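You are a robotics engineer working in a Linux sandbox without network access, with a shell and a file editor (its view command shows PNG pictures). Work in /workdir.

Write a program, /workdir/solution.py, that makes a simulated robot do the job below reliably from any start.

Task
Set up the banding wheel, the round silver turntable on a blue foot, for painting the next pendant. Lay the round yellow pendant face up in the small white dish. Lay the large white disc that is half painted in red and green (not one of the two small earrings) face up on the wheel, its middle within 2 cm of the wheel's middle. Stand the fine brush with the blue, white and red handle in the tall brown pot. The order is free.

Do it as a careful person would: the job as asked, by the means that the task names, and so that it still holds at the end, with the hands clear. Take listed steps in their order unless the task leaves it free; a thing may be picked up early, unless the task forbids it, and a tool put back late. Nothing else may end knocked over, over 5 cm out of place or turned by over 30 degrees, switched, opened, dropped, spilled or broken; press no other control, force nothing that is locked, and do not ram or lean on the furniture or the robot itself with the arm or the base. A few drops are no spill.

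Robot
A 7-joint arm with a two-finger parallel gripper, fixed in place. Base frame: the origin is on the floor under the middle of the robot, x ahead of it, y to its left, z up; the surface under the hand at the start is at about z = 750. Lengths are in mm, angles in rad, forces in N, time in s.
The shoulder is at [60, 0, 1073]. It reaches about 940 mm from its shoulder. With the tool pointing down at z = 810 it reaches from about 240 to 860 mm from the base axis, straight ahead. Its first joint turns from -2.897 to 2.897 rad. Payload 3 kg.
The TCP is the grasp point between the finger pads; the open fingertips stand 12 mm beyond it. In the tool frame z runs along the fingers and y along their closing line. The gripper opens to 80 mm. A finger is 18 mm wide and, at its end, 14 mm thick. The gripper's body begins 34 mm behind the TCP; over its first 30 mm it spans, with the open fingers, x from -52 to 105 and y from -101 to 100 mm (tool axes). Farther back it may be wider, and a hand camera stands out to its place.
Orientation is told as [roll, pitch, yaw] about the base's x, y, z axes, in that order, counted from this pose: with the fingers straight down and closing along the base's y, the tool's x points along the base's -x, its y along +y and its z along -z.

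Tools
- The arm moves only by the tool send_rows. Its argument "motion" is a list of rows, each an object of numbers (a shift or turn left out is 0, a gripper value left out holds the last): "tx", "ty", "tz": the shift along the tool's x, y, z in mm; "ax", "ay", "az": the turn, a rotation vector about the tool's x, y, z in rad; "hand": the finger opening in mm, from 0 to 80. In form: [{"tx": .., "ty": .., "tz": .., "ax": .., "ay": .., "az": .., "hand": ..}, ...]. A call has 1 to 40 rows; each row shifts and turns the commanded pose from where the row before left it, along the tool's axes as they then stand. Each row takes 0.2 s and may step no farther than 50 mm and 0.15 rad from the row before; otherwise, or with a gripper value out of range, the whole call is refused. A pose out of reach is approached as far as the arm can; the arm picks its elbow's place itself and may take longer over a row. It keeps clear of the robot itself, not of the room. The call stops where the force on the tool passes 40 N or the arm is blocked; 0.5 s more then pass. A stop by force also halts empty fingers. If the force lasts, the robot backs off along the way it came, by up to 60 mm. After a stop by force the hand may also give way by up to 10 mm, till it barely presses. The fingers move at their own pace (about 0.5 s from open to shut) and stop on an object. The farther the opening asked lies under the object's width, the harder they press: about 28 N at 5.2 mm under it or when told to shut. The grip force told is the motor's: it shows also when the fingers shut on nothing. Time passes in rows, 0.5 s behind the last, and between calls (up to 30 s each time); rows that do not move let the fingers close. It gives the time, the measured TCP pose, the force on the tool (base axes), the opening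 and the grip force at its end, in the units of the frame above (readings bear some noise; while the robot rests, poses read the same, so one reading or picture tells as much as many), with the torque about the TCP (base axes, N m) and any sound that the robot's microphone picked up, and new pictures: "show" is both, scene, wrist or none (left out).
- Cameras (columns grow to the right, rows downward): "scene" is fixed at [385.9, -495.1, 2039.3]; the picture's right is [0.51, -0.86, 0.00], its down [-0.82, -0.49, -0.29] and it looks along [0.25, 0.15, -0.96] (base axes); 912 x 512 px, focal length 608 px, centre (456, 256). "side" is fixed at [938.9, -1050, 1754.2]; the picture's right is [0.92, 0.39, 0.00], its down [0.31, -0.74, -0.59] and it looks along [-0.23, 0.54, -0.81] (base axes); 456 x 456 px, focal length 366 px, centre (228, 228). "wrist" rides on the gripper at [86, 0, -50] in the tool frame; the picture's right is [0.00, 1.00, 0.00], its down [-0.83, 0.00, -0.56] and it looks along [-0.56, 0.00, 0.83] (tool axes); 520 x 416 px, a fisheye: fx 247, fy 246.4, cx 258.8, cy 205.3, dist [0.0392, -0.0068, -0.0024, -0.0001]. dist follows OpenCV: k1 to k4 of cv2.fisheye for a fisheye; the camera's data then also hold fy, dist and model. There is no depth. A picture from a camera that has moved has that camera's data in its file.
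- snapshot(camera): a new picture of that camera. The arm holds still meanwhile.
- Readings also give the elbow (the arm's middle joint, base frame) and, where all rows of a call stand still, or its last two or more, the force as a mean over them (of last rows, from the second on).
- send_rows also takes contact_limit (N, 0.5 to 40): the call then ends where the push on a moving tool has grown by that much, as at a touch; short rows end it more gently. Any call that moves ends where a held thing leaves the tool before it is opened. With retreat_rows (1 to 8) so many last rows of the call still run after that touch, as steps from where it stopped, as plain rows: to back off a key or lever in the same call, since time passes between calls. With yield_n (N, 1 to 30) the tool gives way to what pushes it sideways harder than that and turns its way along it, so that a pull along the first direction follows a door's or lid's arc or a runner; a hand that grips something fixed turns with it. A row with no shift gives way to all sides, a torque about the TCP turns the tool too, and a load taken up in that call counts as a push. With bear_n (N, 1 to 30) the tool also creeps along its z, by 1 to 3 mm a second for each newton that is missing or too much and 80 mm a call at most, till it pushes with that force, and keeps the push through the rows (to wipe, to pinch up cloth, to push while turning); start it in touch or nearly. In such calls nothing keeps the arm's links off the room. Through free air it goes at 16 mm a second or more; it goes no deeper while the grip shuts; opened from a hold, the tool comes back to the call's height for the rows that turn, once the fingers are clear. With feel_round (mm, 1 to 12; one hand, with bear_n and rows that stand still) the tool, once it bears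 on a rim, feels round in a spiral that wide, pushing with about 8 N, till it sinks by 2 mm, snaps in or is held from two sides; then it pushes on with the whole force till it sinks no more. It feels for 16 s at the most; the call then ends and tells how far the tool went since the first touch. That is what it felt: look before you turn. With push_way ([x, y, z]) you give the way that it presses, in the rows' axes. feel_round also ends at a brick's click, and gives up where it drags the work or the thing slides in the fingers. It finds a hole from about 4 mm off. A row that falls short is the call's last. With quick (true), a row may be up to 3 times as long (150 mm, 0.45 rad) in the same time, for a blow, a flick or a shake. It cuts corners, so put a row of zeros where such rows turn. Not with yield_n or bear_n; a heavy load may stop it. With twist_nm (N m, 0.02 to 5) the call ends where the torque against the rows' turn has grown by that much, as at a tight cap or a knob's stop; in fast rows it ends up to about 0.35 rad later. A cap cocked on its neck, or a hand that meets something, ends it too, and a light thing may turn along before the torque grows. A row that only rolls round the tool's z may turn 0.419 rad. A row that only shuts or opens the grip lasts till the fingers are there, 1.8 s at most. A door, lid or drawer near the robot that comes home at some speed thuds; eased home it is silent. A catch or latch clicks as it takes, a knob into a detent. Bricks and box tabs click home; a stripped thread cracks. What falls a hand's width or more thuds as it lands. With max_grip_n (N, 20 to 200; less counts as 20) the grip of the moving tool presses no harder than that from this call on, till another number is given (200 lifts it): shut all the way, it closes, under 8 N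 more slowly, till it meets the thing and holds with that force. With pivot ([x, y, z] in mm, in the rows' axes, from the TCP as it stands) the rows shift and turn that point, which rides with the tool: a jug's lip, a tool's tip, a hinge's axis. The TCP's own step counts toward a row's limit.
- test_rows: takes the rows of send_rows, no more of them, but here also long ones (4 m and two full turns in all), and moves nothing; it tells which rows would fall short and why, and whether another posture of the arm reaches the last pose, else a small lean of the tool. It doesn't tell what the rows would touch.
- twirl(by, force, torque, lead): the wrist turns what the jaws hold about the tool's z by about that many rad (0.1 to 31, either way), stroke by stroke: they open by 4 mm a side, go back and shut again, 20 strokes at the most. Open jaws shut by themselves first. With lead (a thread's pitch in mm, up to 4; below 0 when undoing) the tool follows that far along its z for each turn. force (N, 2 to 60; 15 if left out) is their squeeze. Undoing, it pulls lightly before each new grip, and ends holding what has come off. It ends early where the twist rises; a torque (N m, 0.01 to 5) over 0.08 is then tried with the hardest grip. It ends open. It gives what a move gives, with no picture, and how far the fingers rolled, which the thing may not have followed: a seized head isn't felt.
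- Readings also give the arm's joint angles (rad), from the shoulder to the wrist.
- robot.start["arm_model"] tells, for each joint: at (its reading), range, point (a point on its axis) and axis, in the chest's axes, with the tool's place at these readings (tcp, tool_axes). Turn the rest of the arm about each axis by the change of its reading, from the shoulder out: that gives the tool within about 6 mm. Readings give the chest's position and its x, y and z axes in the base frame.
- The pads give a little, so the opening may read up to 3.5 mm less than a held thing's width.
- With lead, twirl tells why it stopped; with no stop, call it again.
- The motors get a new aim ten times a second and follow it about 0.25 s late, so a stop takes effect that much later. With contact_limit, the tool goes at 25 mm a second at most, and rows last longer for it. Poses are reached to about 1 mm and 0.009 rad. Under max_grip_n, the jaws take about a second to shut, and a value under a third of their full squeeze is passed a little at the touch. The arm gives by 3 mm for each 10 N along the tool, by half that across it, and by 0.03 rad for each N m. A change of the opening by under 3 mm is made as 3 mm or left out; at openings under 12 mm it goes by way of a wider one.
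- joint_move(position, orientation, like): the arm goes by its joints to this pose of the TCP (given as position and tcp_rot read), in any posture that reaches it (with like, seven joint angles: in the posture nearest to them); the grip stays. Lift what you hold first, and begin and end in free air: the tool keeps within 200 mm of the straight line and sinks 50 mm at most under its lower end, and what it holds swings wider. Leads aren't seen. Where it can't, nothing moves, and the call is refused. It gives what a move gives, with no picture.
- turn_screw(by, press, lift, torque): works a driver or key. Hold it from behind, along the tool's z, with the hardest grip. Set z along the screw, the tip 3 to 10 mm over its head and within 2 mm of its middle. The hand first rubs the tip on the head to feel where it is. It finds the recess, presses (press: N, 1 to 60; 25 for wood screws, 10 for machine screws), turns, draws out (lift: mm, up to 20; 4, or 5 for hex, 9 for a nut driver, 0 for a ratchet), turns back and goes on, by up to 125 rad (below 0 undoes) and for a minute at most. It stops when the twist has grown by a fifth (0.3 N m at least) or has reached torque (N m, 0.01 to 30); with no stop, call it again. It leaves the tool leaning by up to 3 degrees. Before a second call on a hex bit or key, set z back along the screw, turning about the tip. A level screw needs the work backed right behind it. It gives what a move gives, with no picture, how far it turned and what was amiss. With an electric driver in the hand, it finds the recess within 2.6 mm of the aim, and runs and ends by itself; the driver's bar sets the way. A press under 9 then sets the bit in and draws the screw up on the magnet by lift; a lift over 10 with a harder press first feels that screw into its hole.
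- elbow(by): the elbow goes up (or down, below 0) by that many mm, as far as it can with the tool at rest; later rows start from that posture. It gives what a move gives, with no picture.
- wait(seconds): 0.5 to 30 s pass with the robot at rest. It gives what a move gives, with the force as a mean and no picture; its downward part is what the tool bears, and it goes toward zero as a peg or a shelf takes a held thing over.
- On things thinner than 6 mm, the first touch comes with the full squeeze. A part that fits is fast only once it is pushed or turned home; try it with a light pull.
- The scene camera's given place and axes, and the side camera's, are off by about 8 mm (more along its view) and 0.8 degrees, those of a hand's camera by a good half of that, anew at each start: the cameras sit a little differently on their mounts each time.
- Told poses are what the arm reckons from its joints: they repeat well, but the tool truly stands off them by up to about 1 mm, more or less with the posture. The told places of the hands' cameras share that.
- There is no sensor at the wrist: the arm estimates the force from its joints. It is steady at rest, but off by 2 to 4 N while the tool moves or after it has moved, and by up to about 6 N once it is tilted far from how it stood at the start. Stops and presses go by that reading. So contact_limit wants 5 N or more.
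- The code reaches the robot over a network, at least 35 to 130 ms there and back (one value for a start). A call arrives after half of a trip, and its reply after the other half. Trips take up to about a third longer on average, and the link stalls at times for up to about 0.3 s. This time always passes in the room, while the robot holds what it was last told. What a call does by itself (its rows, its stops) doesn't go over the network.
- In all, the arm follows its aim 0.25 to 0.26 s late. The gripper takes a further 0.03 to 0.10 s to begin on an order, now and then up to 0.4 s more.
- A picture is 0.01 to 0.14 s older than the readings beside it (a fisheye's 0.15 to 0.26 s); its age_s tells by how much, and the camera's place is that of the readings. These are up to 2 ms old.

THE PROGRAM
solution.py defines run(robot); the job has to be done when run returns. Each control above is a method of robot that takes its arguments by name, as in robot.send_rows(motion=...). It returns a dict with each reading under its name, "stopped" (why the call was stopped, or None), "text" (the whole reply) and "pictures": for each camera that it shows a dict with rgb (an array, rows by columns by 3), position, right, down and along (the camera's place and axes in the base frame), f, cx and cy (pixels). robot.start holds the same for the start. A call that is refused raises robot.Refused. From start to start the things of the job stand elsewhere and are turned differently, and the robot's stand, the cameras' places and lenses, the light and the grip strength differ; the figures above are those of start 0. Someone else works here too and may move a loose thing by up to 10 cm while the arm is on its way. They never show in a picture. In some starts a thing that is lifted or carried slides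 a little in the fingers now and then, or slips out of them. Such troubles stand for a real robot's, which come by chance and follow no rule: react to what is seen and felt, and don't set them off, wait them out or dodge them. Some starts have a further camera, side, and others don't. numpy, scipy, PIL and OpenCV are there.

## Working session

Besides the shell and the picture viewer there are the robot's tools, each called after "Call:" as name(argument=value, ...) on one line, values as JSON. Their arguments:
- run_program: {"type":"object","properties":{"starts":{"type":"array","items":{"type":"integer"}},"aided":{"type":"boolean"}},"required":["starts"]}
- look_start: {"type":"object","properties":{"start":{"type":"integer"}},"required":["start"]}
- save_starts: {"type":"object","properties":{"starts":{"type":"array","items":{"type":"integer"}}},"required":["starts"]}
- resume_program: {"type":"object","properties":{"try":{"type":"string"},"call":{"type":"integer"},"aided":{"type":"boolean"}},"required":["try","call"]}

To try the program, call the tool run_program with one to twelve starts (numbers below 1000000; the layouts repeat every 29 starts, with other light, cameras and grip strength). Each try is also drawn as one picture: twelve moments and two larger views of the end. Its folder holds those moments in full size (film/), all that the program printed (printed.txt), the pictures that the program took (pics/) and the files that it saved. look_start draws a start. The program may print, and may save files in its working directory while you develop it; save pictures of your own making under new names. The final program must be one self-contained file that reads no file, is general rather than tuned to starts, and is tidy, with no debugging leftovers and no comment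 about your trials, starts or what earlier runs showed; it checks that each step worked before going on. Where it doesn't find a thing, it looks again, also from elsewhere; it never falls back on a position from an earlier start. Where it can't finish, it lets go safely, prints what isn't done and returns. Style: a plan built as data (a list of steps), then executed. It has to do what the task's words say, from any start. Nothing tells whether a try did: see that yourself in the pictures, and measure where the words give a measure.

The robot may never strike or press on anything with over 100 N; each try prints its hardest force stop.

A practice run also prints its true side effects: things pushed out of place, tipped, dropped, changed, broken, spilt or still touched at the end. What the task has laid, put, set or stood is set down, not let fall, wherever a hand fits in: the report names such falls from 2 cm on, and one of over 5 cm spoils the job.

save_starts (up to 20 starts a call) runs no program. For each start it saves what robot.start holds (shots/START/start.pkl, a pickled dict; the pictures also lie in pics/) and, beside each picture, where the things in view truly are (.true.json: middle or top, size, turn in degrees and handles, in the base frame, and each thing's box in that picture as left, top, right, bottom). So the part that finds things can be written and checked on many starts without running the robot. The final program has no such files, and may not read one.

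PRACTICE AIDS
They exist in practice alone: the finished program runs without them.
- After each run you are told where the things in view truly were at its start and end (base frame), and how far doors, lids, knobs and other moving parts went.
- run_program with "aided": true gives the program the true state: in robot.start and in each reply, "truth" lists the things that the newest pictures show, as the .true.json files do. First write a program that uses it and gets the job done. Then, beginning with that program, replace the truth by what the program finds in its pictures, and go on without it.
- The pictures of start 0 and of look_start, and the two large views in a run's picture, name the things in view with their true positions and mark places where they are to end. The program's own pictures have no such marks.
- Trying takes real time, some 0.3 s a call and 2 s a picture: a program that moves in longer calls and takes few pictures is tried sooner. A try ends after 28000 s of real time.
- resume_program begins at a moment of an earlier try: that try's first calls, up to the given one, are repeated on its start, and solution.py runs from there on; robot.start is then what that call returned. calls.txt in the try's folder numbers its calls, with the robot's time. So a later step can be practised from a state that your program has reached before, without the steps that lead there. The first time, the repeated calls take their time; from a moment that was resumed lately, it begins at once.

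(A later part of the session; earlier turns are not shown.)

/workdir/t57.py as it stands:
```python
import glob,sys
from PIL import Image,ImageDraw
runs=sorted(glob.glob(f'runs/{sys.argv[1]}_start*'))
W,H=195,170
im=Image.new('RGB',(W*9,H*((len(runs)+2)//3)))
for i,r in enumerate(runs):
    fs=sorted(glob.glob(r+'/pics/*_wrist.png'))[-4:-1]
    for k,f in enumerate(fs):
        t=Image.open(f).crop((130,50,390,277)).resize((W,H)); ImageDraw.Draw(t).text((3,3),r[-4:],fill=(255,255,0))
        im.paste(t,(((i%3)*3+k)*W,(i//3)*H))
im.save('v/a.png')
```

View /workdir/v/a.png

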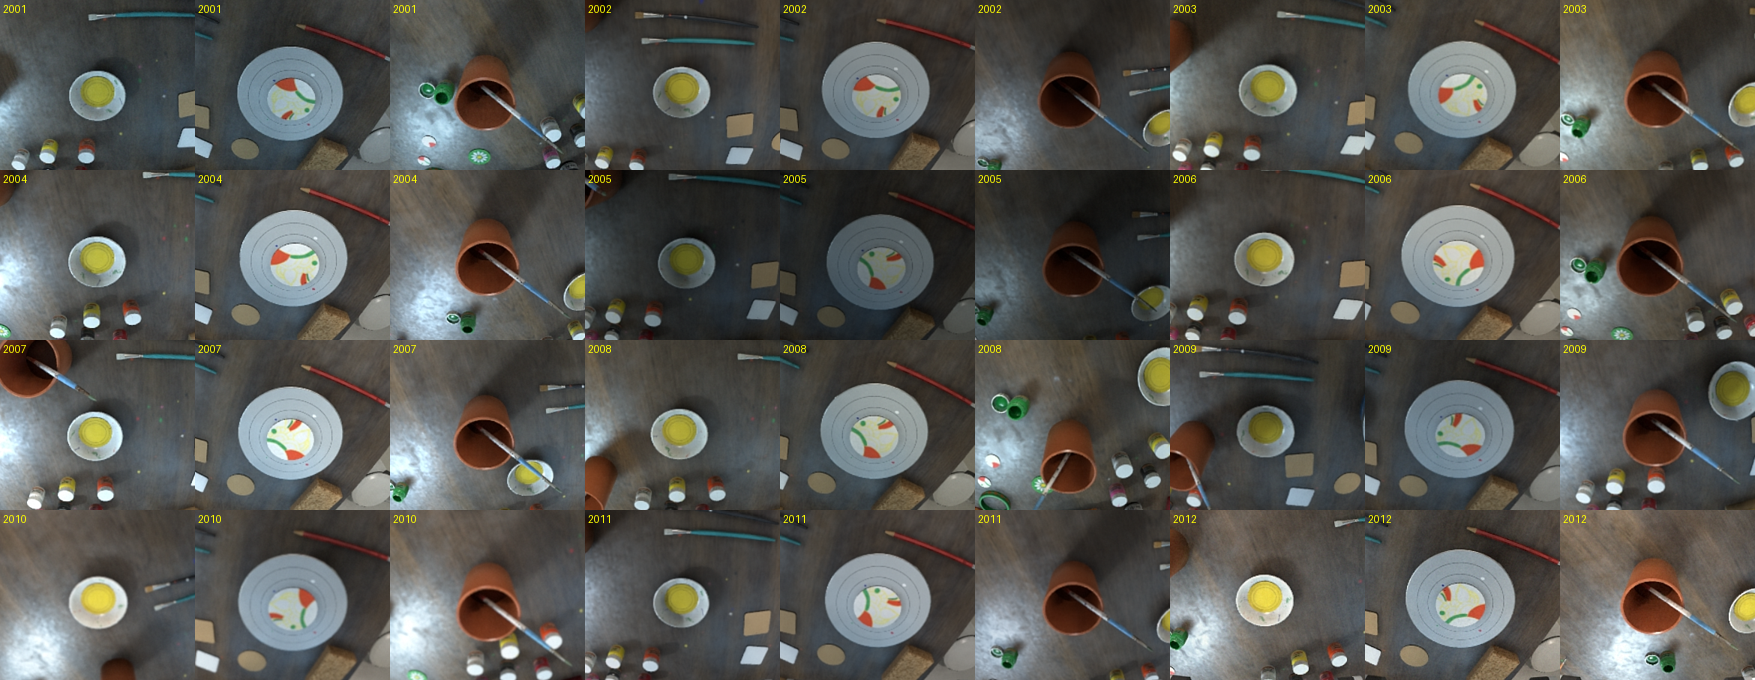

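Call:
run_program(starts=[2013,2014,2015,2016,2017,2018,2019,2020,2021])

```text
start 2013: the program ran to its end; ended at 241 s after 106 calls; force stops 0; side effects: none; picture: runs/068_start2013/film.png
truly, at the start (base frame, mm): yellow pendant middle [364.0, 689.0, 805.0], turned 143.0 degrees; mixing dish middle [567.0, 519.0, 763.0], turned 53.0 degrees; half-painted pendant middle [730.0, 416.0, 751.0], turned -171.0 degrees; banding wheel top top [368.0, 665.0, 804.0], turned -45.0 degrees; fine paint brush middle [853.0, 188.0, 753.0], turned 162.0 degrees; brush pot middle [596.0, 350.0, 797.0], turned 83.0 degrees; bangle stand middle [1317.0, 270.0, 865.0], turned -45.0 degrees; flat paint brush middle [474.0, 453.0, 754.0], turned -53.0 degrees; resin brush middle [497.0, 476.0, 753.0], turned -49.0 degrees; banding wheel middle [368.0, 665.0, 798.0], turned to 0.0 degrees (shut 0.0, open 360.0)
truly, at the end (base frame, mm): yellow pendant middle [567.0, 519.0, 755.0], turned 140.0 degrees; mixing dish middle [567.0, 519.0, 763.0], turned 53.0 degrees; half-painted pendant middle [371.0, 664.0, 805.0], turned -169.0 degrees; banding wheel top top [368.0, 665.0, 804.0], turned -37.0 degrees; fine paint brush middle [590.0, 372.0, 835.0], turned 115.0 degrees; brush pot middle [596.0, 350.0, 797.0], turned 83.0 degrees; bangle stand middle [1317.0, 270.0, 865.0], turned -45.0 degrees; flat paint brush middle [474.0, 453.0, 754.0], turned -53.0 degrees; resin brush middle [497.0, 476.0, 753.0], turned -49.0 degrees; banding wheel middle [368.0, 665.0, 798.0], turned to 8.2 degrees (shut 0.0, open 360.0)
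truly, parts that move: banding wheel turns from 0 (shut) to 360 (open) degrees: 0 at the start, 0 to 8.2 on the way, 8.2 at the end
Again (lay the yellow pendant in the dish): the yellow pendant left the fingers
Again (lay the half-painted disc on the wheel): the half-painted disc left the fingers

start 2014: the program ran to its end; ended at 202 s after 90 calls; force stops 0; side effects: none; picture: runs/068_start2014/film.png
truly, at the start (base frame, mm): yellow pendant middle [266.0, 655.0, 805.0], turned -10.0 degrees; mixing dish middle [486.0, 530.0, 763.0], turned 143.0 degrees; half-painted pendant middle [649.0, 146.0, 751.0], turned -43.0 degrees; banding wheel top top [297.0, 665.0, 804.0], turned -45.0 degrees; fine paint brush middle [782.0, 188.0, 753.0], turned 162.0 degrees; brush pot middle [632.0, 443.0, 797.0], turned -132.0 degrees; bangle stand middle [1309.0, 257.0, 865.0], turned -61.0 degrees
truly, at the end (base frame, mm): yellow pendant middle [486.0, 530.0, 755.0], turned -15.0 degrees; mixing dish middle [486.0, 530.0, 763.0], turned 143.0 degrees; half-painted pendant middle [297.0, 664.0, 805.0], turned -39.0 degrees; banding wheel top top [297.0, 665.0, 804.0], turned -45.0 degrees; fine paint brush middle [619.0, 461.0, 834.0], turned 125.0 degrees; brush pot middle [632.0, 443.0, 797.0], turned -132.0 degrees; bangle stand middle [1309.0, 257.0, 865.0], turned -61.0 degrees
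truly, parts that move: banding wheel turns from 0 (shut) to 360 (open) degrees: -0 at the start, -0.3 to 0.6 on the way, -0.1 at the end

start 2015: the program ran to its end; ended at 273 s after 128 calls; force stops 0; side effects: none; picture: runs/068_start2015/film.png
truly, at the start (base frame, mm): yellow pendant middle [345.0, 612.0, 805.0], turned 37.0 degrees; mixing dish middle [633.0, 438.0, 763.0], turned -7.0 degrees; half-painted pendant middle [779.0, 57.0, 751.0], turned 43.0 degrees; banding wheel top top [332.0, 629.0, 804.0], turned -45.0 degrees; fine paint brush middle [818.0, 153.0, 753.0], turned 162.0 degrees; brush pot middle [576.0, 317.0, 797.0], turned -33.0 degrees; bangle stand middle [1282.0, 235.0, 865.0], turned -45.0 degrees; pencil middle [219.0, 601.0, 754.0], turned -41.0 degrees; banding wheel middle [332.0, 629.0, 798.0], turned to -0.0 degrees (shut 0.0, open 360.0); banding wheel base middle [332.0, 629.0, 768.0], turned -45.0 degrees
truly, at the end (base frame, mm): yellow pendant middle [633.0, 438.0, 755.0], turned -14.0 degrees; mixing dish middle [633.0, 438.0, 763.0], turned -7.0 degrees; half-painted pendant middle [332.0, 630.0, 805.0], turned 47.0 degrees; banding wheel top top [332.0, 629.0, 804.0], turned -47.0 degrees; fine paint brush middle [563.0, 335.0, 835.0], turned 120.0 degrees; brush pot middle [576.0, 317.0, 797.0], turned -33.0 degrees; bangle stand middle [1282.0, 235.0, 865.0], turned -45.0 degrees; pencil middle [219.0, 601.0, 754.0], turned -41.0 degrees; banding wheel middle [332.0, 629.0, 798.0], turned to -1.8 degrees (shut 0.0, open 360.0); banding wheel base middle [332.0, 629.0, 768.0], turned -45.0 degrees
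truly, parts that move: banding wheel turns from 0 (shut) to 360 (open) degrees: -0 at the start, -1.9 to -0 on the way, -1.8 at the end
Again (lay the yellow pendant in the dish): the yellow pendant does not show where it was
Again (lay the half-painted disc on the wheel): the half-painted disc left the fingers
Again (lay the half-painted disc on the wheel): the half-painted disc left the fingers

start 2016: the program ran to its end; ended at 314 s after 134 calls; force stops 0; side effects: none; picture: runs/068_start2016/film.png
truly, at the start (base frame, mm): yellow pendant middle [416.0, 615.0, 805.0], turned 76.0 degrees; mixing dish middle [611.0, 486.0, 763.0], turned -164.0 degrees; half-painted pendant middle [619.0, 256.0, 751.0], turned -74.0 degrees; banding wheel top top [403.0, 629.0, 804.0], turned -45.0 degrees; fine paint brush middle [888.0, 153.0, 753.0], turned 162.0 degrees; brush pot middle [751.0, 234.0, 797.0], turned -36.0 degrees; bangle stand middle [1410.0, 232.0, 865.0], turned -73.0 degrees
truly, at the end (base frame, mm): yellow pendant middle [611.0, 486.0, 755.0], turned 75.0 degrees; mixing dish middle [612.0, 486.0, 763.0], turned -164.0 degrees; half-painted pendant middle [403.0, 628.0, 805.0], turned -45.0 degrees; banding wheel top top [403.0, 630.0, 804.0], turned -44.0 degrees; fine paint brush middle [748.0, 256.0, 835.0], turned 103.0 degrees; brush pot middle [751.0, 234.0, 797.0], turned -36.0 degrees; bangle stand middle [1410.0, 232.0, 865.0], turned -73.0 degrees
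truly, parts that move: banding wheel turns from 0 (shut) to 360 (open) degrees: -0 at the start, -1.3 to 0.7 on the way, 0.7 at the end
Again (lay the half-painted disc on the wheel): the half-painted disc does not show where it was
Again (stand the fine brush in the pot): the fine brush does not show where it was

start 2017: the program ran to its end; ended at 213 s after 99 calls; force stops 0; side effects: none; picture: runs/068_start2017/film.png
truly, at the start (base frame, mm): yellow pendant middle [684.0, 243.0, 805.0], turned 136.0 degrees; mixing dish middle [706.0, 14.0, 763.0], turned -2.0 degrees; half-painted pendant middle [573.0, -451.0, 751.0], turned -21.0 degrees; banding wheel top top [680.0, 210.0, 804.0], turned -90.0 degrees; fine paint brush middle [686.0, -470.0, 753.0], turned 117.0 degrees; brush pot middle [572.0, -260.0, 797.0], turned -56.0 degrees; bangle stand middle [1118.0, -786.0, 865.0], turned 82.0 degrees; pencil middle [580.0, 270.0, 754.0], turned -86.0 degrees; banding wheel middle [680.0, 210.0, 798.0], turned to 0.0 degrees (shut 0.0, open 360.0)
truly, at the end (base frame, mm): yellow pendant middle [706.0, 14.0, 755.0], turned 136.0 degrees; mixing dish middle [706.0, 14.0, 763.0], turned -2.0 degrees; half-painted pendant middle [679.0, 208.0, 805.0], turned -20.0 degrees; banding wheel top top [680.0, 210.0, 804.0], turned -90.0 degrees; fine paint brush middle [586.0, -243.0, 835.0], turned 60.0 degrees; brush pot middle [572.0, -260.0, 797.0], turned -56.0 degrees; bangle stand middle [1118.0, -786.0, 865.0], turned 82.0 degrees; pencil middle [580.0, 270.0, 754.0], turned -86.0 degrees; banding wheel middle [680.0, 210.0, 798.0], turned to 0.3 degrees (shut 0.0, open 360.0)
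truly, parts that move: banding wheel turns from 0 (shut) to 360 (open) degrees: 0 at the start, -0.4 to 0.3 on the way, 0.3 at the end
Again (lay the yellow pendant in the dish): the yellow pendant does not show where it was

start 2018: the program ran to its end; ended at 268 s after 126 calls; force stops 0; side effects: none; picture: runs/068_start2018/film.png
truly, at the start (base frame, mm): yellow pendant middle [332.0, 595.0, 805.0], turned -62.0 degrees; mixing dish middle [575.0, 432.0, 763.0], turned 140.0 degrees; half-painted pendant middle [899.0, 236.0, 751.0], turned 40.0 degrees; banding wheel top top [368.0, 594.0, 804.0], turned -45.0 degrees; fine paint brush middle [853.0, 117.0, 753.0], turned 162.0 degrees; brush pot middle [619.0, 287.0, 797.0], turned -160.0 degrees; bangle stand middle [1317.0, 200.0, 865.0], turned -45.0 degrees; banding wheel middle [368.0, 594.0, 798.0], turned to -0.0 degrees (shut 0.0, open 360.0); pencil middle [255.0, 566.0, 754.0], turned -41.0 degrees; banding wheel base middle [368.0, 594.0, 768.0], turned -45.0 degrees
truly, at the end (base frame, mm): yellow pendant middle [579.0, 430.0, 755.0], turned -47.0 degrees; mixing dish middle [578.0, 430.0, 763.0], turned 140.0 degrees; half-painted pendant middle [368.0, 595.0, 805.0], turned 26.0 degrees; banding wheel top top [367.0, 594.0, 804.0], turned -39.0 degrees; fine paint brush middle [607.0, 306.0, 835.0], turned 115.0 degrees; brush pot middle [619.0, 287.0, 797.0], turned -160.0 degrees; bangle stand middle [1317.0, 200.0, 865.0], turned -45.0 degrees; banding wheel middle [367.0, 594.0, 798.0], turned to 6.0 degrees (shut 0.0, open 360.0); pencil middle [255.0, 566.0, 754.0], turned -41.0 degrees; banding wheel base middle [367.0, 594.0, 768.0], turned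 -45.0 degrees
truly, parts that move: banding wheel turns from 0 (shut) to 360 (open) degrees: -0 at the start, -0 to 6.1 on the way, 6 at the end
Again (lay the yellow pendant in the dish): the yellow pendant left the fingers
Again (stand the fine brush in the pot): the fine brush left the fingers

start 2019: the program ran to its end; ended at 223 s after 99 calls; force stops 0; side effects: none; picture: runs/068_start2019/film.png
truly, at the start (base frame, mm): yellow pendant middle [367.0, 632.0, 805.0], turned -117.0 degrees; mixing dish middle [690.0, 453.0, 763.0], turned -143.0 degrees; half-painted pendant middle [623.0, 274.0, 751.0], turned 6.0 degrees; banding wheel top top [403.0, 629.0, 804.0], turned -45.0 degrees; fine paint brush middle [888.0, 153.0, 753.0], turned 162.0 degrees; brush pot middle [753.0, 315.0, 797.0], turned -30.0 degrees; bangle stand middle [1352.0, 236.0, 865.0], turned -45.0 degrees
truly, at the end (base frame, mm): yellow pendant middle [690.0, 453.0, 755.0], turned -125.0 degrees; mixing dish middle [690.0, 453.0, 763.0], turned -143.0 degrees; half-painted pendant middle [403.0, 630.0, 805.0], turned 7.0 degrees; banding wheel top top [403.0, 630.0, 804.0], turned -56.0 degrees; fine paint brush middle [748.0, 337.0, 835.0], turned 109.0 degrees; brush pot middle [753.0, 315.0, 797.0], turned -30.0 degrees; bangle stand middle [1352.0, 236.0, 865.0], turned -45.0 degrees
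truly, parts that move: banding wheel turns from 0 (shut) to 360 (open) degrees: -0 at the start, -11.1 to -0 on the way, -11.1 at the end
Again (lay the half-painted disc on the wheel): the half-painted disc does not show where it was

start 2020: the program ran to its end; ended at 282 s after 123 calls; force stops 0; side effects: none; picture: runs/068_start2020/film.png
truly, at the start (base frame, mm): yellow pendant middle [382.0, 561.0, 805.0], turned -89.0 degrees; mixing dish middle [490.0, 511.0, 763.0], turned -136.0 degrees; half-painted pendant middle [643.0, 394.0, 751.0], turned -30.0 degrees; banding wheel top top [367.0, 594.0, 804.0], turned -45.0 degrees; fine paint brush middle [853.0, 118.0, 753.0], turned 162.0 degrees; brush pot middle [671.0, 157.0, 797.0], turned 38.0 degrees; bangle stand middle [1317.0, 200.0, 865.0], turned -45.0 degrees
truly, at the end (base frame, mm): yellow pendant middle [493.0, 516.0, 755.0], turned 30.0 degrees; mixing dish middle [493.0, 516.0, 763.0], turned -138.0 degrees; half-painted pendant middle [368.0, 596.0, 805.0], turned -26.0 degrees; banding wheel top top [367.0, 594.0, 804.0], turned -43.0 degrees; fine paint brush middle [672.0, 179.0, 835.0], turned 95.0 degrees; brush pot middle [671.0, 157.0, 797.0], turned 38.0 degrees; bangle stand middle [1317.0, 200.0, 865.0], turned -45.0 degrees
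truly, parts that move: banding wheel turns from 0 (shut) to 360 (open) degrees: -0 at the start, -0 to 1.7 on the way, 1.7 at the end
Again (stand the fine brush in the pot): the fine brush does not show where it was

start 2021: the program ran to its end; ended at 204 s after 87 calls; force stops 0; side effects: none; picture: runs/068_start2021/film.png
truly, at the start (base frame, mm): yellow pendant middle [321.0, 592.0, 805.0], turned 119.0 degrees; mixing dish middle [627.0, 417.0, 763.0], turned 117.0 degrees; half-painted pendant middle [674.0, 244.0, 751.0], turned 32.0 degrees; banding wheel top top [332.0, 629.0, 804.0], turned -45.0 degrees; fine paint brush middle [817.0, 153.0, 753.0], turned 162.0 degrees; brush pot middle [744.0, 338.0, 797.0], turned -174.0 degrees; bangle stand middle [1326.0, 251.0, 865.0], turned -48.0 degrees; banding wheel middle [332.0, 629.0, 798.0], turned to -0.0 degrees (shut 0.0, open 360.0); flat paint brush middle [438.0, 417.0, 754.0], turned -53.0 degrees; resin brush middle [462.0, 441.0, 753.0], turned -49.0 degrees; banding wheel base middle [332.0, 629.0, 768.0], turned -45.0 degrees; pencil middle [219.0, 601.0, 754.0], turned -41.0 degrees; square pendant blank middle [523.0, 608.0, 752.0], turned -39.0 degrees
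truly, at the end (base frame, mm): yellow pendant middle [627.0, 417.0, 755.0], turned 61.0 degrees; mixing dish middle [627.0, 417.0, 763.0], turned 117.0 degrees; half-painted pendant middle [330.0, 631.0, 805.0], turned 31.0 degrees; banding wheel top top [332.0, 629.0, 804.0], turned -49.0 degrees; fine paint brush middle [736.0, 359.0, 834.0], turned 106.0 degrees; brush pot middle [744.0, 338.0, 797.0], turned -174.0 degrees; bangle stand middle [1326.0, 251.0, 865.0], turned -48.0 degrees; banding wheel middle [332.0, 629.0, 798.0], turned to -3.7 degrees (shut 0.0, open 360.0); flat paint brush middle [438.0, 417.0, 754.0], turned -53.0 degrees; resin brush middle [462.0, 441.0, 753.0], turned -49.0 degrees; banding wheel base middle [332.0, 629.0, 768.0], turned -45.0 degrees; pencil middle [219.0, 601.0, 754.0], turned -41.0 degrees; square pendant blank middle [523.0, 608.0, 752.0], turned -39.0 degrees
truly, parts that move: banding wheel turns from 0 (shut) to 360 (open) degrees: -0 at the start, -4.1 to -0 on the way, -3.7 at the end
```

Call:
run_program(starts=[2022,2023,2024,2025,2026,2027,2028,2029])

```text
start 2022: the program ran to its end; ended at 219 s after 98 calls; force stops 0; side effects: none; picture: runs/069_start2022/film.png
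truly, at the start (base frame, mm): yellow pendant middle [359.0, 650.0, 805.0], turned 171.0 degrees; mixing dish middle [667.0, 407.0, 763.0], turned -28.0 degrees; half-painted pendant middle [634.0, 180.0, 751.0], turned -158.0 degrees; banding wheel top top [332.0, 629.0, 804.0], turned -45.0 degrees; fine paint brush middle [818.0, 153.0, 753.0], turned 162.0 degrees; brush pot middle [738.0, 322.0, 797.0], turned -128.0 degrees; bangle stand middle [1326.0, 243.0, 865.0], turned -38.0 degrees; flat paint brush middle [438.0, 417.0, 754.0], turned -53.0 degrees; resin brush middle [462.0, 441.0, 753.0], turned -49.0 degrees; green paint jar middle [804.0, 211.0, 768.0], turned -53.0 degrees; green paint jar lid middle [813.0, 181.0, 755.0], turned -45.0 degrees
truly, at the end (base frame, mm): yellow pendant middle [667.0, 407.0, 755.0], turned 62.0 degrees; mixing dish middle [667.0, 407.0, 763.0], turned -27.0 degrees; half-painted pendant middle [332.0, 630.0, 805.0], turned -152.0 degrees; banding wheel top top [332.0, 629.0, 804.0], turned -46.0 degrees; fine paint brush middle [733.0, 344.0, 835.0], turned 109.0 degrees; brush pot middle [738.0, 322.0, 797.0], turned -128.0 degrees; bangle stand middle [1326.0, 243.0, 865.0], turned -38.0 degrees; flat paint brush middle [438.0, 417.0, 754.0], turned -53.0 degrees; resin brush middle [462.0, 441.0, 753.0], turned -49.0 degrees; green paint jar middle [804.0, 211.0, 768.0], turned -53.0 degrees; green paint jar lid middle [813.0, 181.0, 755.0], turned -45.0 degrees
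truly, parts that move: banding wheel turns from 0 (shut) to 360 (open) degrees: 0 at the start, -1 to 0 on the way, -0.6 at the end
Again (lay the yellow pendant in the dish): the yellow pendant does not show where it was

start 2023: the program ran to its end; ended at 233 s after 103 calls; force stops 0; side effects: none; picture: runs/069_start2023/film.png
truly, at the start (base frame, mm): yellow pendant middle [662.0, 225.0, 805.0], turned 81.0 degrees; mixing dish middle [557.0, -180.0, 763.0], turned -134.0 degrees; half-painted pendant middle [522.0, -442.0, 751.0], turned -158.0 degrees; banding wheel top top [630.0, 210.0, 804.0], turned -90.0 degrees; fine paint brush middle [636.0, -470.0, 753.0], turned 117.0 degrees; brush pot middle [711.0, -210.0, 797.0], turned 4.0 degrees; bangle stand middle [1022.0, -740.0, 865.0], turned -90.0 degrees; flat paint brush middle [555.0, -15.0, 754.0], turned -98.0 degrees; resin brush middle [588.0, -15.0, 753.0], turned -94.0 degrees
truly, at the end (base frame, mm): yellow pendant middle [557.0, -180.0, 755.0], turned 81.0 degrees; mixing dish middle [557.0, -180.0, 763.0], turned -134.0 degrees; half-painted pendant middle [630.0, 211.0, 805.0], turned -153.0 degrees; banding wheel top top [628.0, 209.0, 804.0], turned -93.0 degrees; fine paint brush middle [723.0, -191.0, 835.0], turned 63.0 degrees; brush pot middle [711.0, -210.0, 797.0], turned 4.0 degrees; bangle stand middle [1022.0, -740.0, 865.0], turned -90.0 degrees; flat paint brush middle [555.0, -15.0, 754.0], turned -98.0 degrees; resin brush middle [588.0, -15.0, 753.0], turned -94.0 degrees
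truly, parts that move: banding wheel turns from 0 (shut) to 360 (open) degrees: 0 at the start, -3.9 to 0 on the way, -3.2 at the end
Again (stand the fine brush in the pot): the fine brush does not show where it was

start 2024: the program ran to its end; ended at 249 s after 114 calls; force stops 0; side effects: none; picture: runs/069_start2024/film.png
truly, at the start (base frame, mm): yellow pendant middle [596.0, 186.0, 805.0], turned 81.0 degrees; mixing dish middle [715.0, -220.0, 763.0], turned 72.0 degrees; half-painted pendant middle [514.0, -529.0, 751.0], turned 153.0 degrees; banding wheel top top [630.0, 210.0, 804.0], turned -90.0 degrees; fine paint brush middle [636.0, -470.0, 753.0], turned 117.0 degrees; brush pot middle [589.0, -219.0, 797.0], turned 40.0 degrees; bangle stand middle [1030.0, -773.0, 865.0], turned 95.0 degrees; flat paint brush middle [555.0, -15.0, 754.0], turned -98.0 degrees
truly, at the end (base frame, mm): yellow pendant middle [717.0, -222.0, 755.0], turned 137.0 degrees; mixing dish middle [717.0, -222.0, 763.0], turned 71.0 degrees; half-painted pendant middle [629.0, 210.0, 805.0], turned 154.0 degrees; banding wheel top top [630.0, 210.0, 804.0], turned -93.0 degrees; fine paint brush middle [595.0, -198.0, 835.0], turned 67.0 degrees; brush pot middle [589.0, -219.0, 797.0], turned 40.0 degrees; bangle stand middle [1030.0, -773.0, 865.0], turned 95.0 degrees; flat paint brush middle [555.0, -15.0, 754.0], turned -98.0 degrees
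truly, parts that move: banding wheel turns from 0 (shut) to 360 (open) degrees: -0 at the start, -4.3 to 0.3 on the way, -3.5 at the end
Again (lay the yellow pendant in the dish): the yellow pendant does not show where it was
Again (stand the fine brush in the pot): the fine brush left the fingers

start 2025: the program ran to its end; ended at 214 s after 94 calls; force stops 0; side effects: none; picture: runs/069_start2025/film.png
truly, at the start (base frame, mm): yellow pendant middle [406.0, 661.0, 805.0], turned 117.0 degrees; mixing dish middle [681.0, 490.0, 763.0], turned 41.0 degrees; half-painted pendant middle [742.0, 228.0, 751.0], turned -56.0 degrees; banding wheel top top [403.0, 629.0, 804.0], turned -45.0 degrees; fine paint brush middle [888.0, 153.0, 753.0], turned 162.0 degrees; brush pot middle [750.0, 377.0, 797.0], turned -14.0 degrees; bangle stand middle [1402.0, 214.0, 865.0], turned -57.0 degrees
truly, at the end (base frame, mm): yellow pendant middle [684.0, 490.0, 755.0], turned 22.0 degrees; mixing dish middle [684.0, 490.0, 763.0], turned 40.0 degrees; half-painted pendant middle [402.0, 629.0, 805.0], turned -57.0 degrees; banding wheel top top [403.0, 630.0, 804.0], turned -44.0 degrees; fine paint brush middle [772.0, 371.0, 835.0], turned -22.0 degrees; brush pot middle [750.0, 377.0, 797.0], turned -14.0 degrees; bangle stand middle [1402.0, 214.0, 865.0], turned -57.0 degrees
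truly, parts that move: banding wheel turns from 0 (shut) to 360 (open) degrees: 0 at the start, 0 to 0.6 on the way, 0.5 at the end

start 2026: the program ran to its end; ended at 245 s after 108 calls; force stops 0; side effects: none; picture: runs/069_start2026/film.png
truly, at the start (base frame, mm): yellow pendant middle [309.0, 665.0, 805.0], turned -132.0 degrees; mixing dish middle [614.0, 428.0, 763.0], turned 49.0 degrees; half-painted pendant middle [585.0, 287.0, 751.0], turned 5.0 degrees; banding wheel top top [332.0, 629.0, 804.0], turned -45.0 degrees; fine paint brush middle [817.0, 153.0, 753.0], turned 162.0 degrees; brush pot middle [723.0, 321.0, 797.0], turned -128.0 degrees; bangle stand middle [1282.0, 236.0, 865.0], turned -45.0 degrees; flat paint brush middle [438.0, 417.0, 754.0], turned -53.0 degrees; banding wheel middle [332.0, 629.0, 798.0], turned to 0.0 degrees (shut 0.0, open 360.0); resin brush middle [462.0, 441.0, 753.0], turned -49.0 degrees
truly, at the end (base frame, mm): yellow pendant middle [614.0, 428.0, 755.0], turned -101.0 degrees; mixing dish middle [614.0, 428.0, 763.0], turned 49.0 degrees; half-painted pendant middle [332.0, 630.0, 805.0], turned 9.0 degrees; banding wheel top top [332.0, 630.0, 804.0], turned -44.0 degrees; fine paint brush middle [718.0, 342.0, 834.0], turned 106.0 degrees; brush pot middle [723.0, 321.0, 797.0], turned -128.0 degrees; bangle stand middle [1282.0, 236.0, 865.0], turned -45.0 degrees; flat paint brush middle [438.0, 417.0, 754.0], turned -53.0 degrees; banding wheel middle [332.0, 630.0, 798.0], turned to 0.6 degrees (shut 0.0, open 360.0); resin brush middle [462.0, 441.0, 753.0], turned -49.0 degrees
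truly, parts that move: banding wheel turns from 0 (shut) to 360 (open) degrees: 0 at the start, -0.6 to 1 on the way, 0.6 at the end
Again (lay the yellow pendant in the dish): the yellow pendant left the fingers

start 2027: the program ran to its end; ended at 223 s after 91 calls; force stops 0; side effects: none; picture: runs/069_start2027/film.png
truly, at the start (base frame, mm): yellow pendant middle [747.0, 199.0, 805.0], turned -67.0 degrees; mixing dish middle [786.0, -191.0, 763.0], turned 168.0 degrees; half-painted pendant middle [710.0, -314.0, 751.0], turned 59.0 degrees; banding wheel top top [730.0, 210.0, 804.0], turned -90.0 degrees; fine paint brush middle [736.0, -470.0, 753.0], turned 117.0 degrees; brush pot middle [822.0, -329.0, 797.0], turned 131.0 degrees; bangle stand middle [1122.0, -740.0, 865.0], turned -90.0 degrees
truly, at the end (base frame, mm): yellow pendant middle [786.0, -192.0, 755.0], turned -67.0 degrees; mixing dish middle [786.0, -191.0, 763.0], turned 168.0 degrees; half-painted pendant middle [730.0, 209.0, 805.0], turned 60.0 degrees; banding wheel top top [730.0, 210.0, 804.0], turned -90.0 degrees; fine paint brush middle [850.0, -446.0, 835.0], turned -58.0 degrees; brush pot middle [836.0, -428.0, 797.0], turned 127.0 degrees; bangle stand middle [1122.0, -740.0, 865.0], turned -90.0 degrees
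truly, parts that move: banding wheel turns from 0 (shut) to 360 (open) degrees: 0 at the start, -0.5 to 0.4 on the way, -0 at the end; curing lamp button slides from 0 (shut) to 2 (open) mm: -0 at the start, -0 to -0 on the way, -0 at the end

start 2028: the program ran to its end; ended at 399 s after 185 calls; force stops 0; side effects: none; picture: runs/069_start2028/film.png
truly, at the start (base frame, mm): yellow pendant middle [361.0, 652.0, 805.0], turned 16.0 degrees; mixing dish middle [581.0, 455.0, 763.0], turned -137.0 degrees; half-painted pendant middle [755.0, 293.0, 751.0], turned -105.0 degrees; banding wheel top top [332.0, 629.0, 804.0], turned -45.0 degrees; fine paint brush middle [818.0, 153.0, 753.0], turned 162.0 degrees; brush pot middle [612.0, 182.0, 797.0], turned 63.0 degrees; bangle stand middle [1239.0, 280.0, 865.0], turned -44.0 degrees; flat paint brush middle [438.0, 417.0, 754.0], turned -53.0 degrees; resin brush middle [462.0, 441.0, 753.0], turned -49.0 degrees; banding wheel middle [332.0, 629.0, 798.0], turned to 0.0 degrees (shut 0.0, open 360.0)
truly, at the end (base frame, mm): yellow pendant middle [580.0, 455.0, 755.0], turned 1.0 degrees; mixing dish middle [581.0, 455.0, 763.0], turned -137.0 degrees; half-painted pendant middle [332.0, 630.0, 805.0], turned -106.0 degrees; banding wheel top top [332.0, 629.0, 804.0], turned -44.0 degrees; fine paint brush middle [603.0, 202.0, 835.0], turned 104.0 degrees; brush pot middle [612.0, 182.0, 797.0], turned 63.0 degrees; bangle stand middle [1239.0, 280.0, 865.0], turned -44.0 degrees; flat paint brush middle [438.0, 417.0, 754.0], turned -53.0 degrees; resin brush middle [462.0, 441.0, 753.0], turned -49.0 degrees; banding wheel middle [332.0, 629.0, 798.0], turned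 to 0.7 degrees (shut 0.0, open 360.0)
truly, parts that move: banding wheel turns from 0 (shut) to 360 (open) degrees: 0 at the start, -0.6 to 0.8 on the way, 0.7 at the end
Again (lay the yellow pendant in the dish): the yellow pendant does not show where it was
Again (lay the half-painted disc on the wheel): the half-painted disc left the fingers
Again (lay the half-painted disc on the wheel): the half-painted disc left the fingers
Again (lay the half-painted disc on the wheel): the half-painted disc left the fingers
Again (stand the fine brush in the pot): the fine brush does not show where it was

start 2029: the program ran to its end; ended at 193 s after 87 calls; force stops 0; side effects: none; picture: runs/069_start2029/film.png
truly, at the start (base frame, mm): yellow pendant middle [595.0, 262.0, 805.0], turned 167.0 degrees; mixing dish middle [709.0, -46.0, 763.0], turned -107.0 degrees; half-painted pendant middle [552.0, -219.0, 751.0], turned 111.0 degrees; banding wheel top top [630.0, 260.0, 804.0], turned -90.0 degrees; fine paint brush middle [636.0, -420.0, 753.0], turned 117.0 degrees; brush pot middle [566.0, -108.0, 797.0], turned -179.0 degrees; bangle stand middle [1055.0, -709.0, 865.0], turned -99.0 degrees; banding wheel middle [630.0, 260.0, 798.0], turned to -0.0 degrees (shut 0.0, open 360.0); pencil middle [530.0, 320.0, 754.0], turned -86.0 degrees
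truly, at the end (base frame, mm): yellow pendant middle [713.0, -48.0, 755.0], turned 157.0 degrees; mixing dish middle [713.0, -48.0, 763.0], turned -107.0 degrees; half-painted pendant middle [631.0, 261.0, 805.0], turned 105.0 degrees; banding wheel top top [630.0, 260.0, 804.0], turned -89.0 degrees; fine paint brush middle [572.0, -87.0, 835.0], turned 71.0 degrees; brush pot middle [566.0, -108.0, 797.0], turned -179.0 degrees; bangle stand middle [1055.0, -709.0, 865.0], turned -99.0 degrees; banding wheel middle [630.0, 260.0, 798.0], turned to 1.3 degrees (shut 0.0, open 360.0); pencil middle [530.0, 320.0, 754.0], turned -86.0 degrees
truly, parts that move: banding wheel turns from 0 (shut) to 360 (open) degrees: -0 at the start, -0.7 to 4.4 on the way, 1.3 at the end
```

```bash
cd /workdir && python3 t57.py '06[89]' && cmp solution.py runs/069_start2029/solution.py && echo same-file; grep -l "left the fingers" runs/06[789]_*/printed.txt | wc -l; cat runs/06[789]_*/printed.txt | grep -c "left the fingers"; cat runs/06[789]_*/printed.txt | grep -c "Not done"
```

```text
same-file
9
15
0
```

View /workdir/v/a.png

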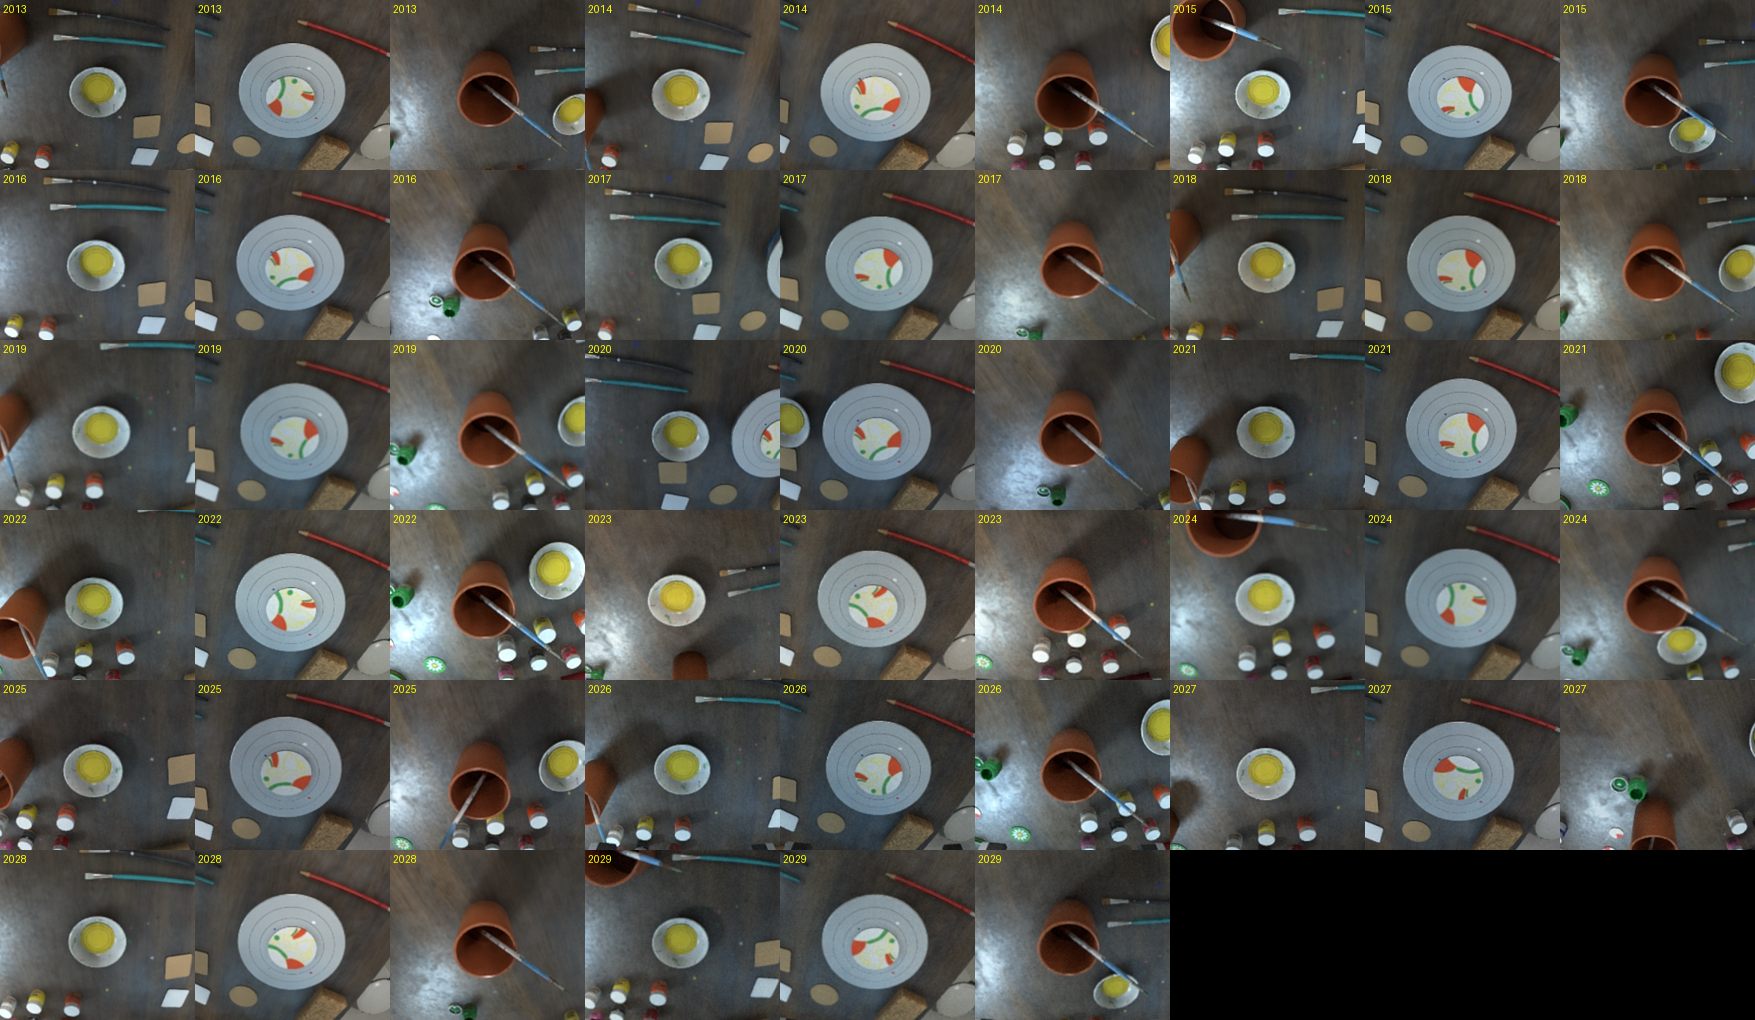

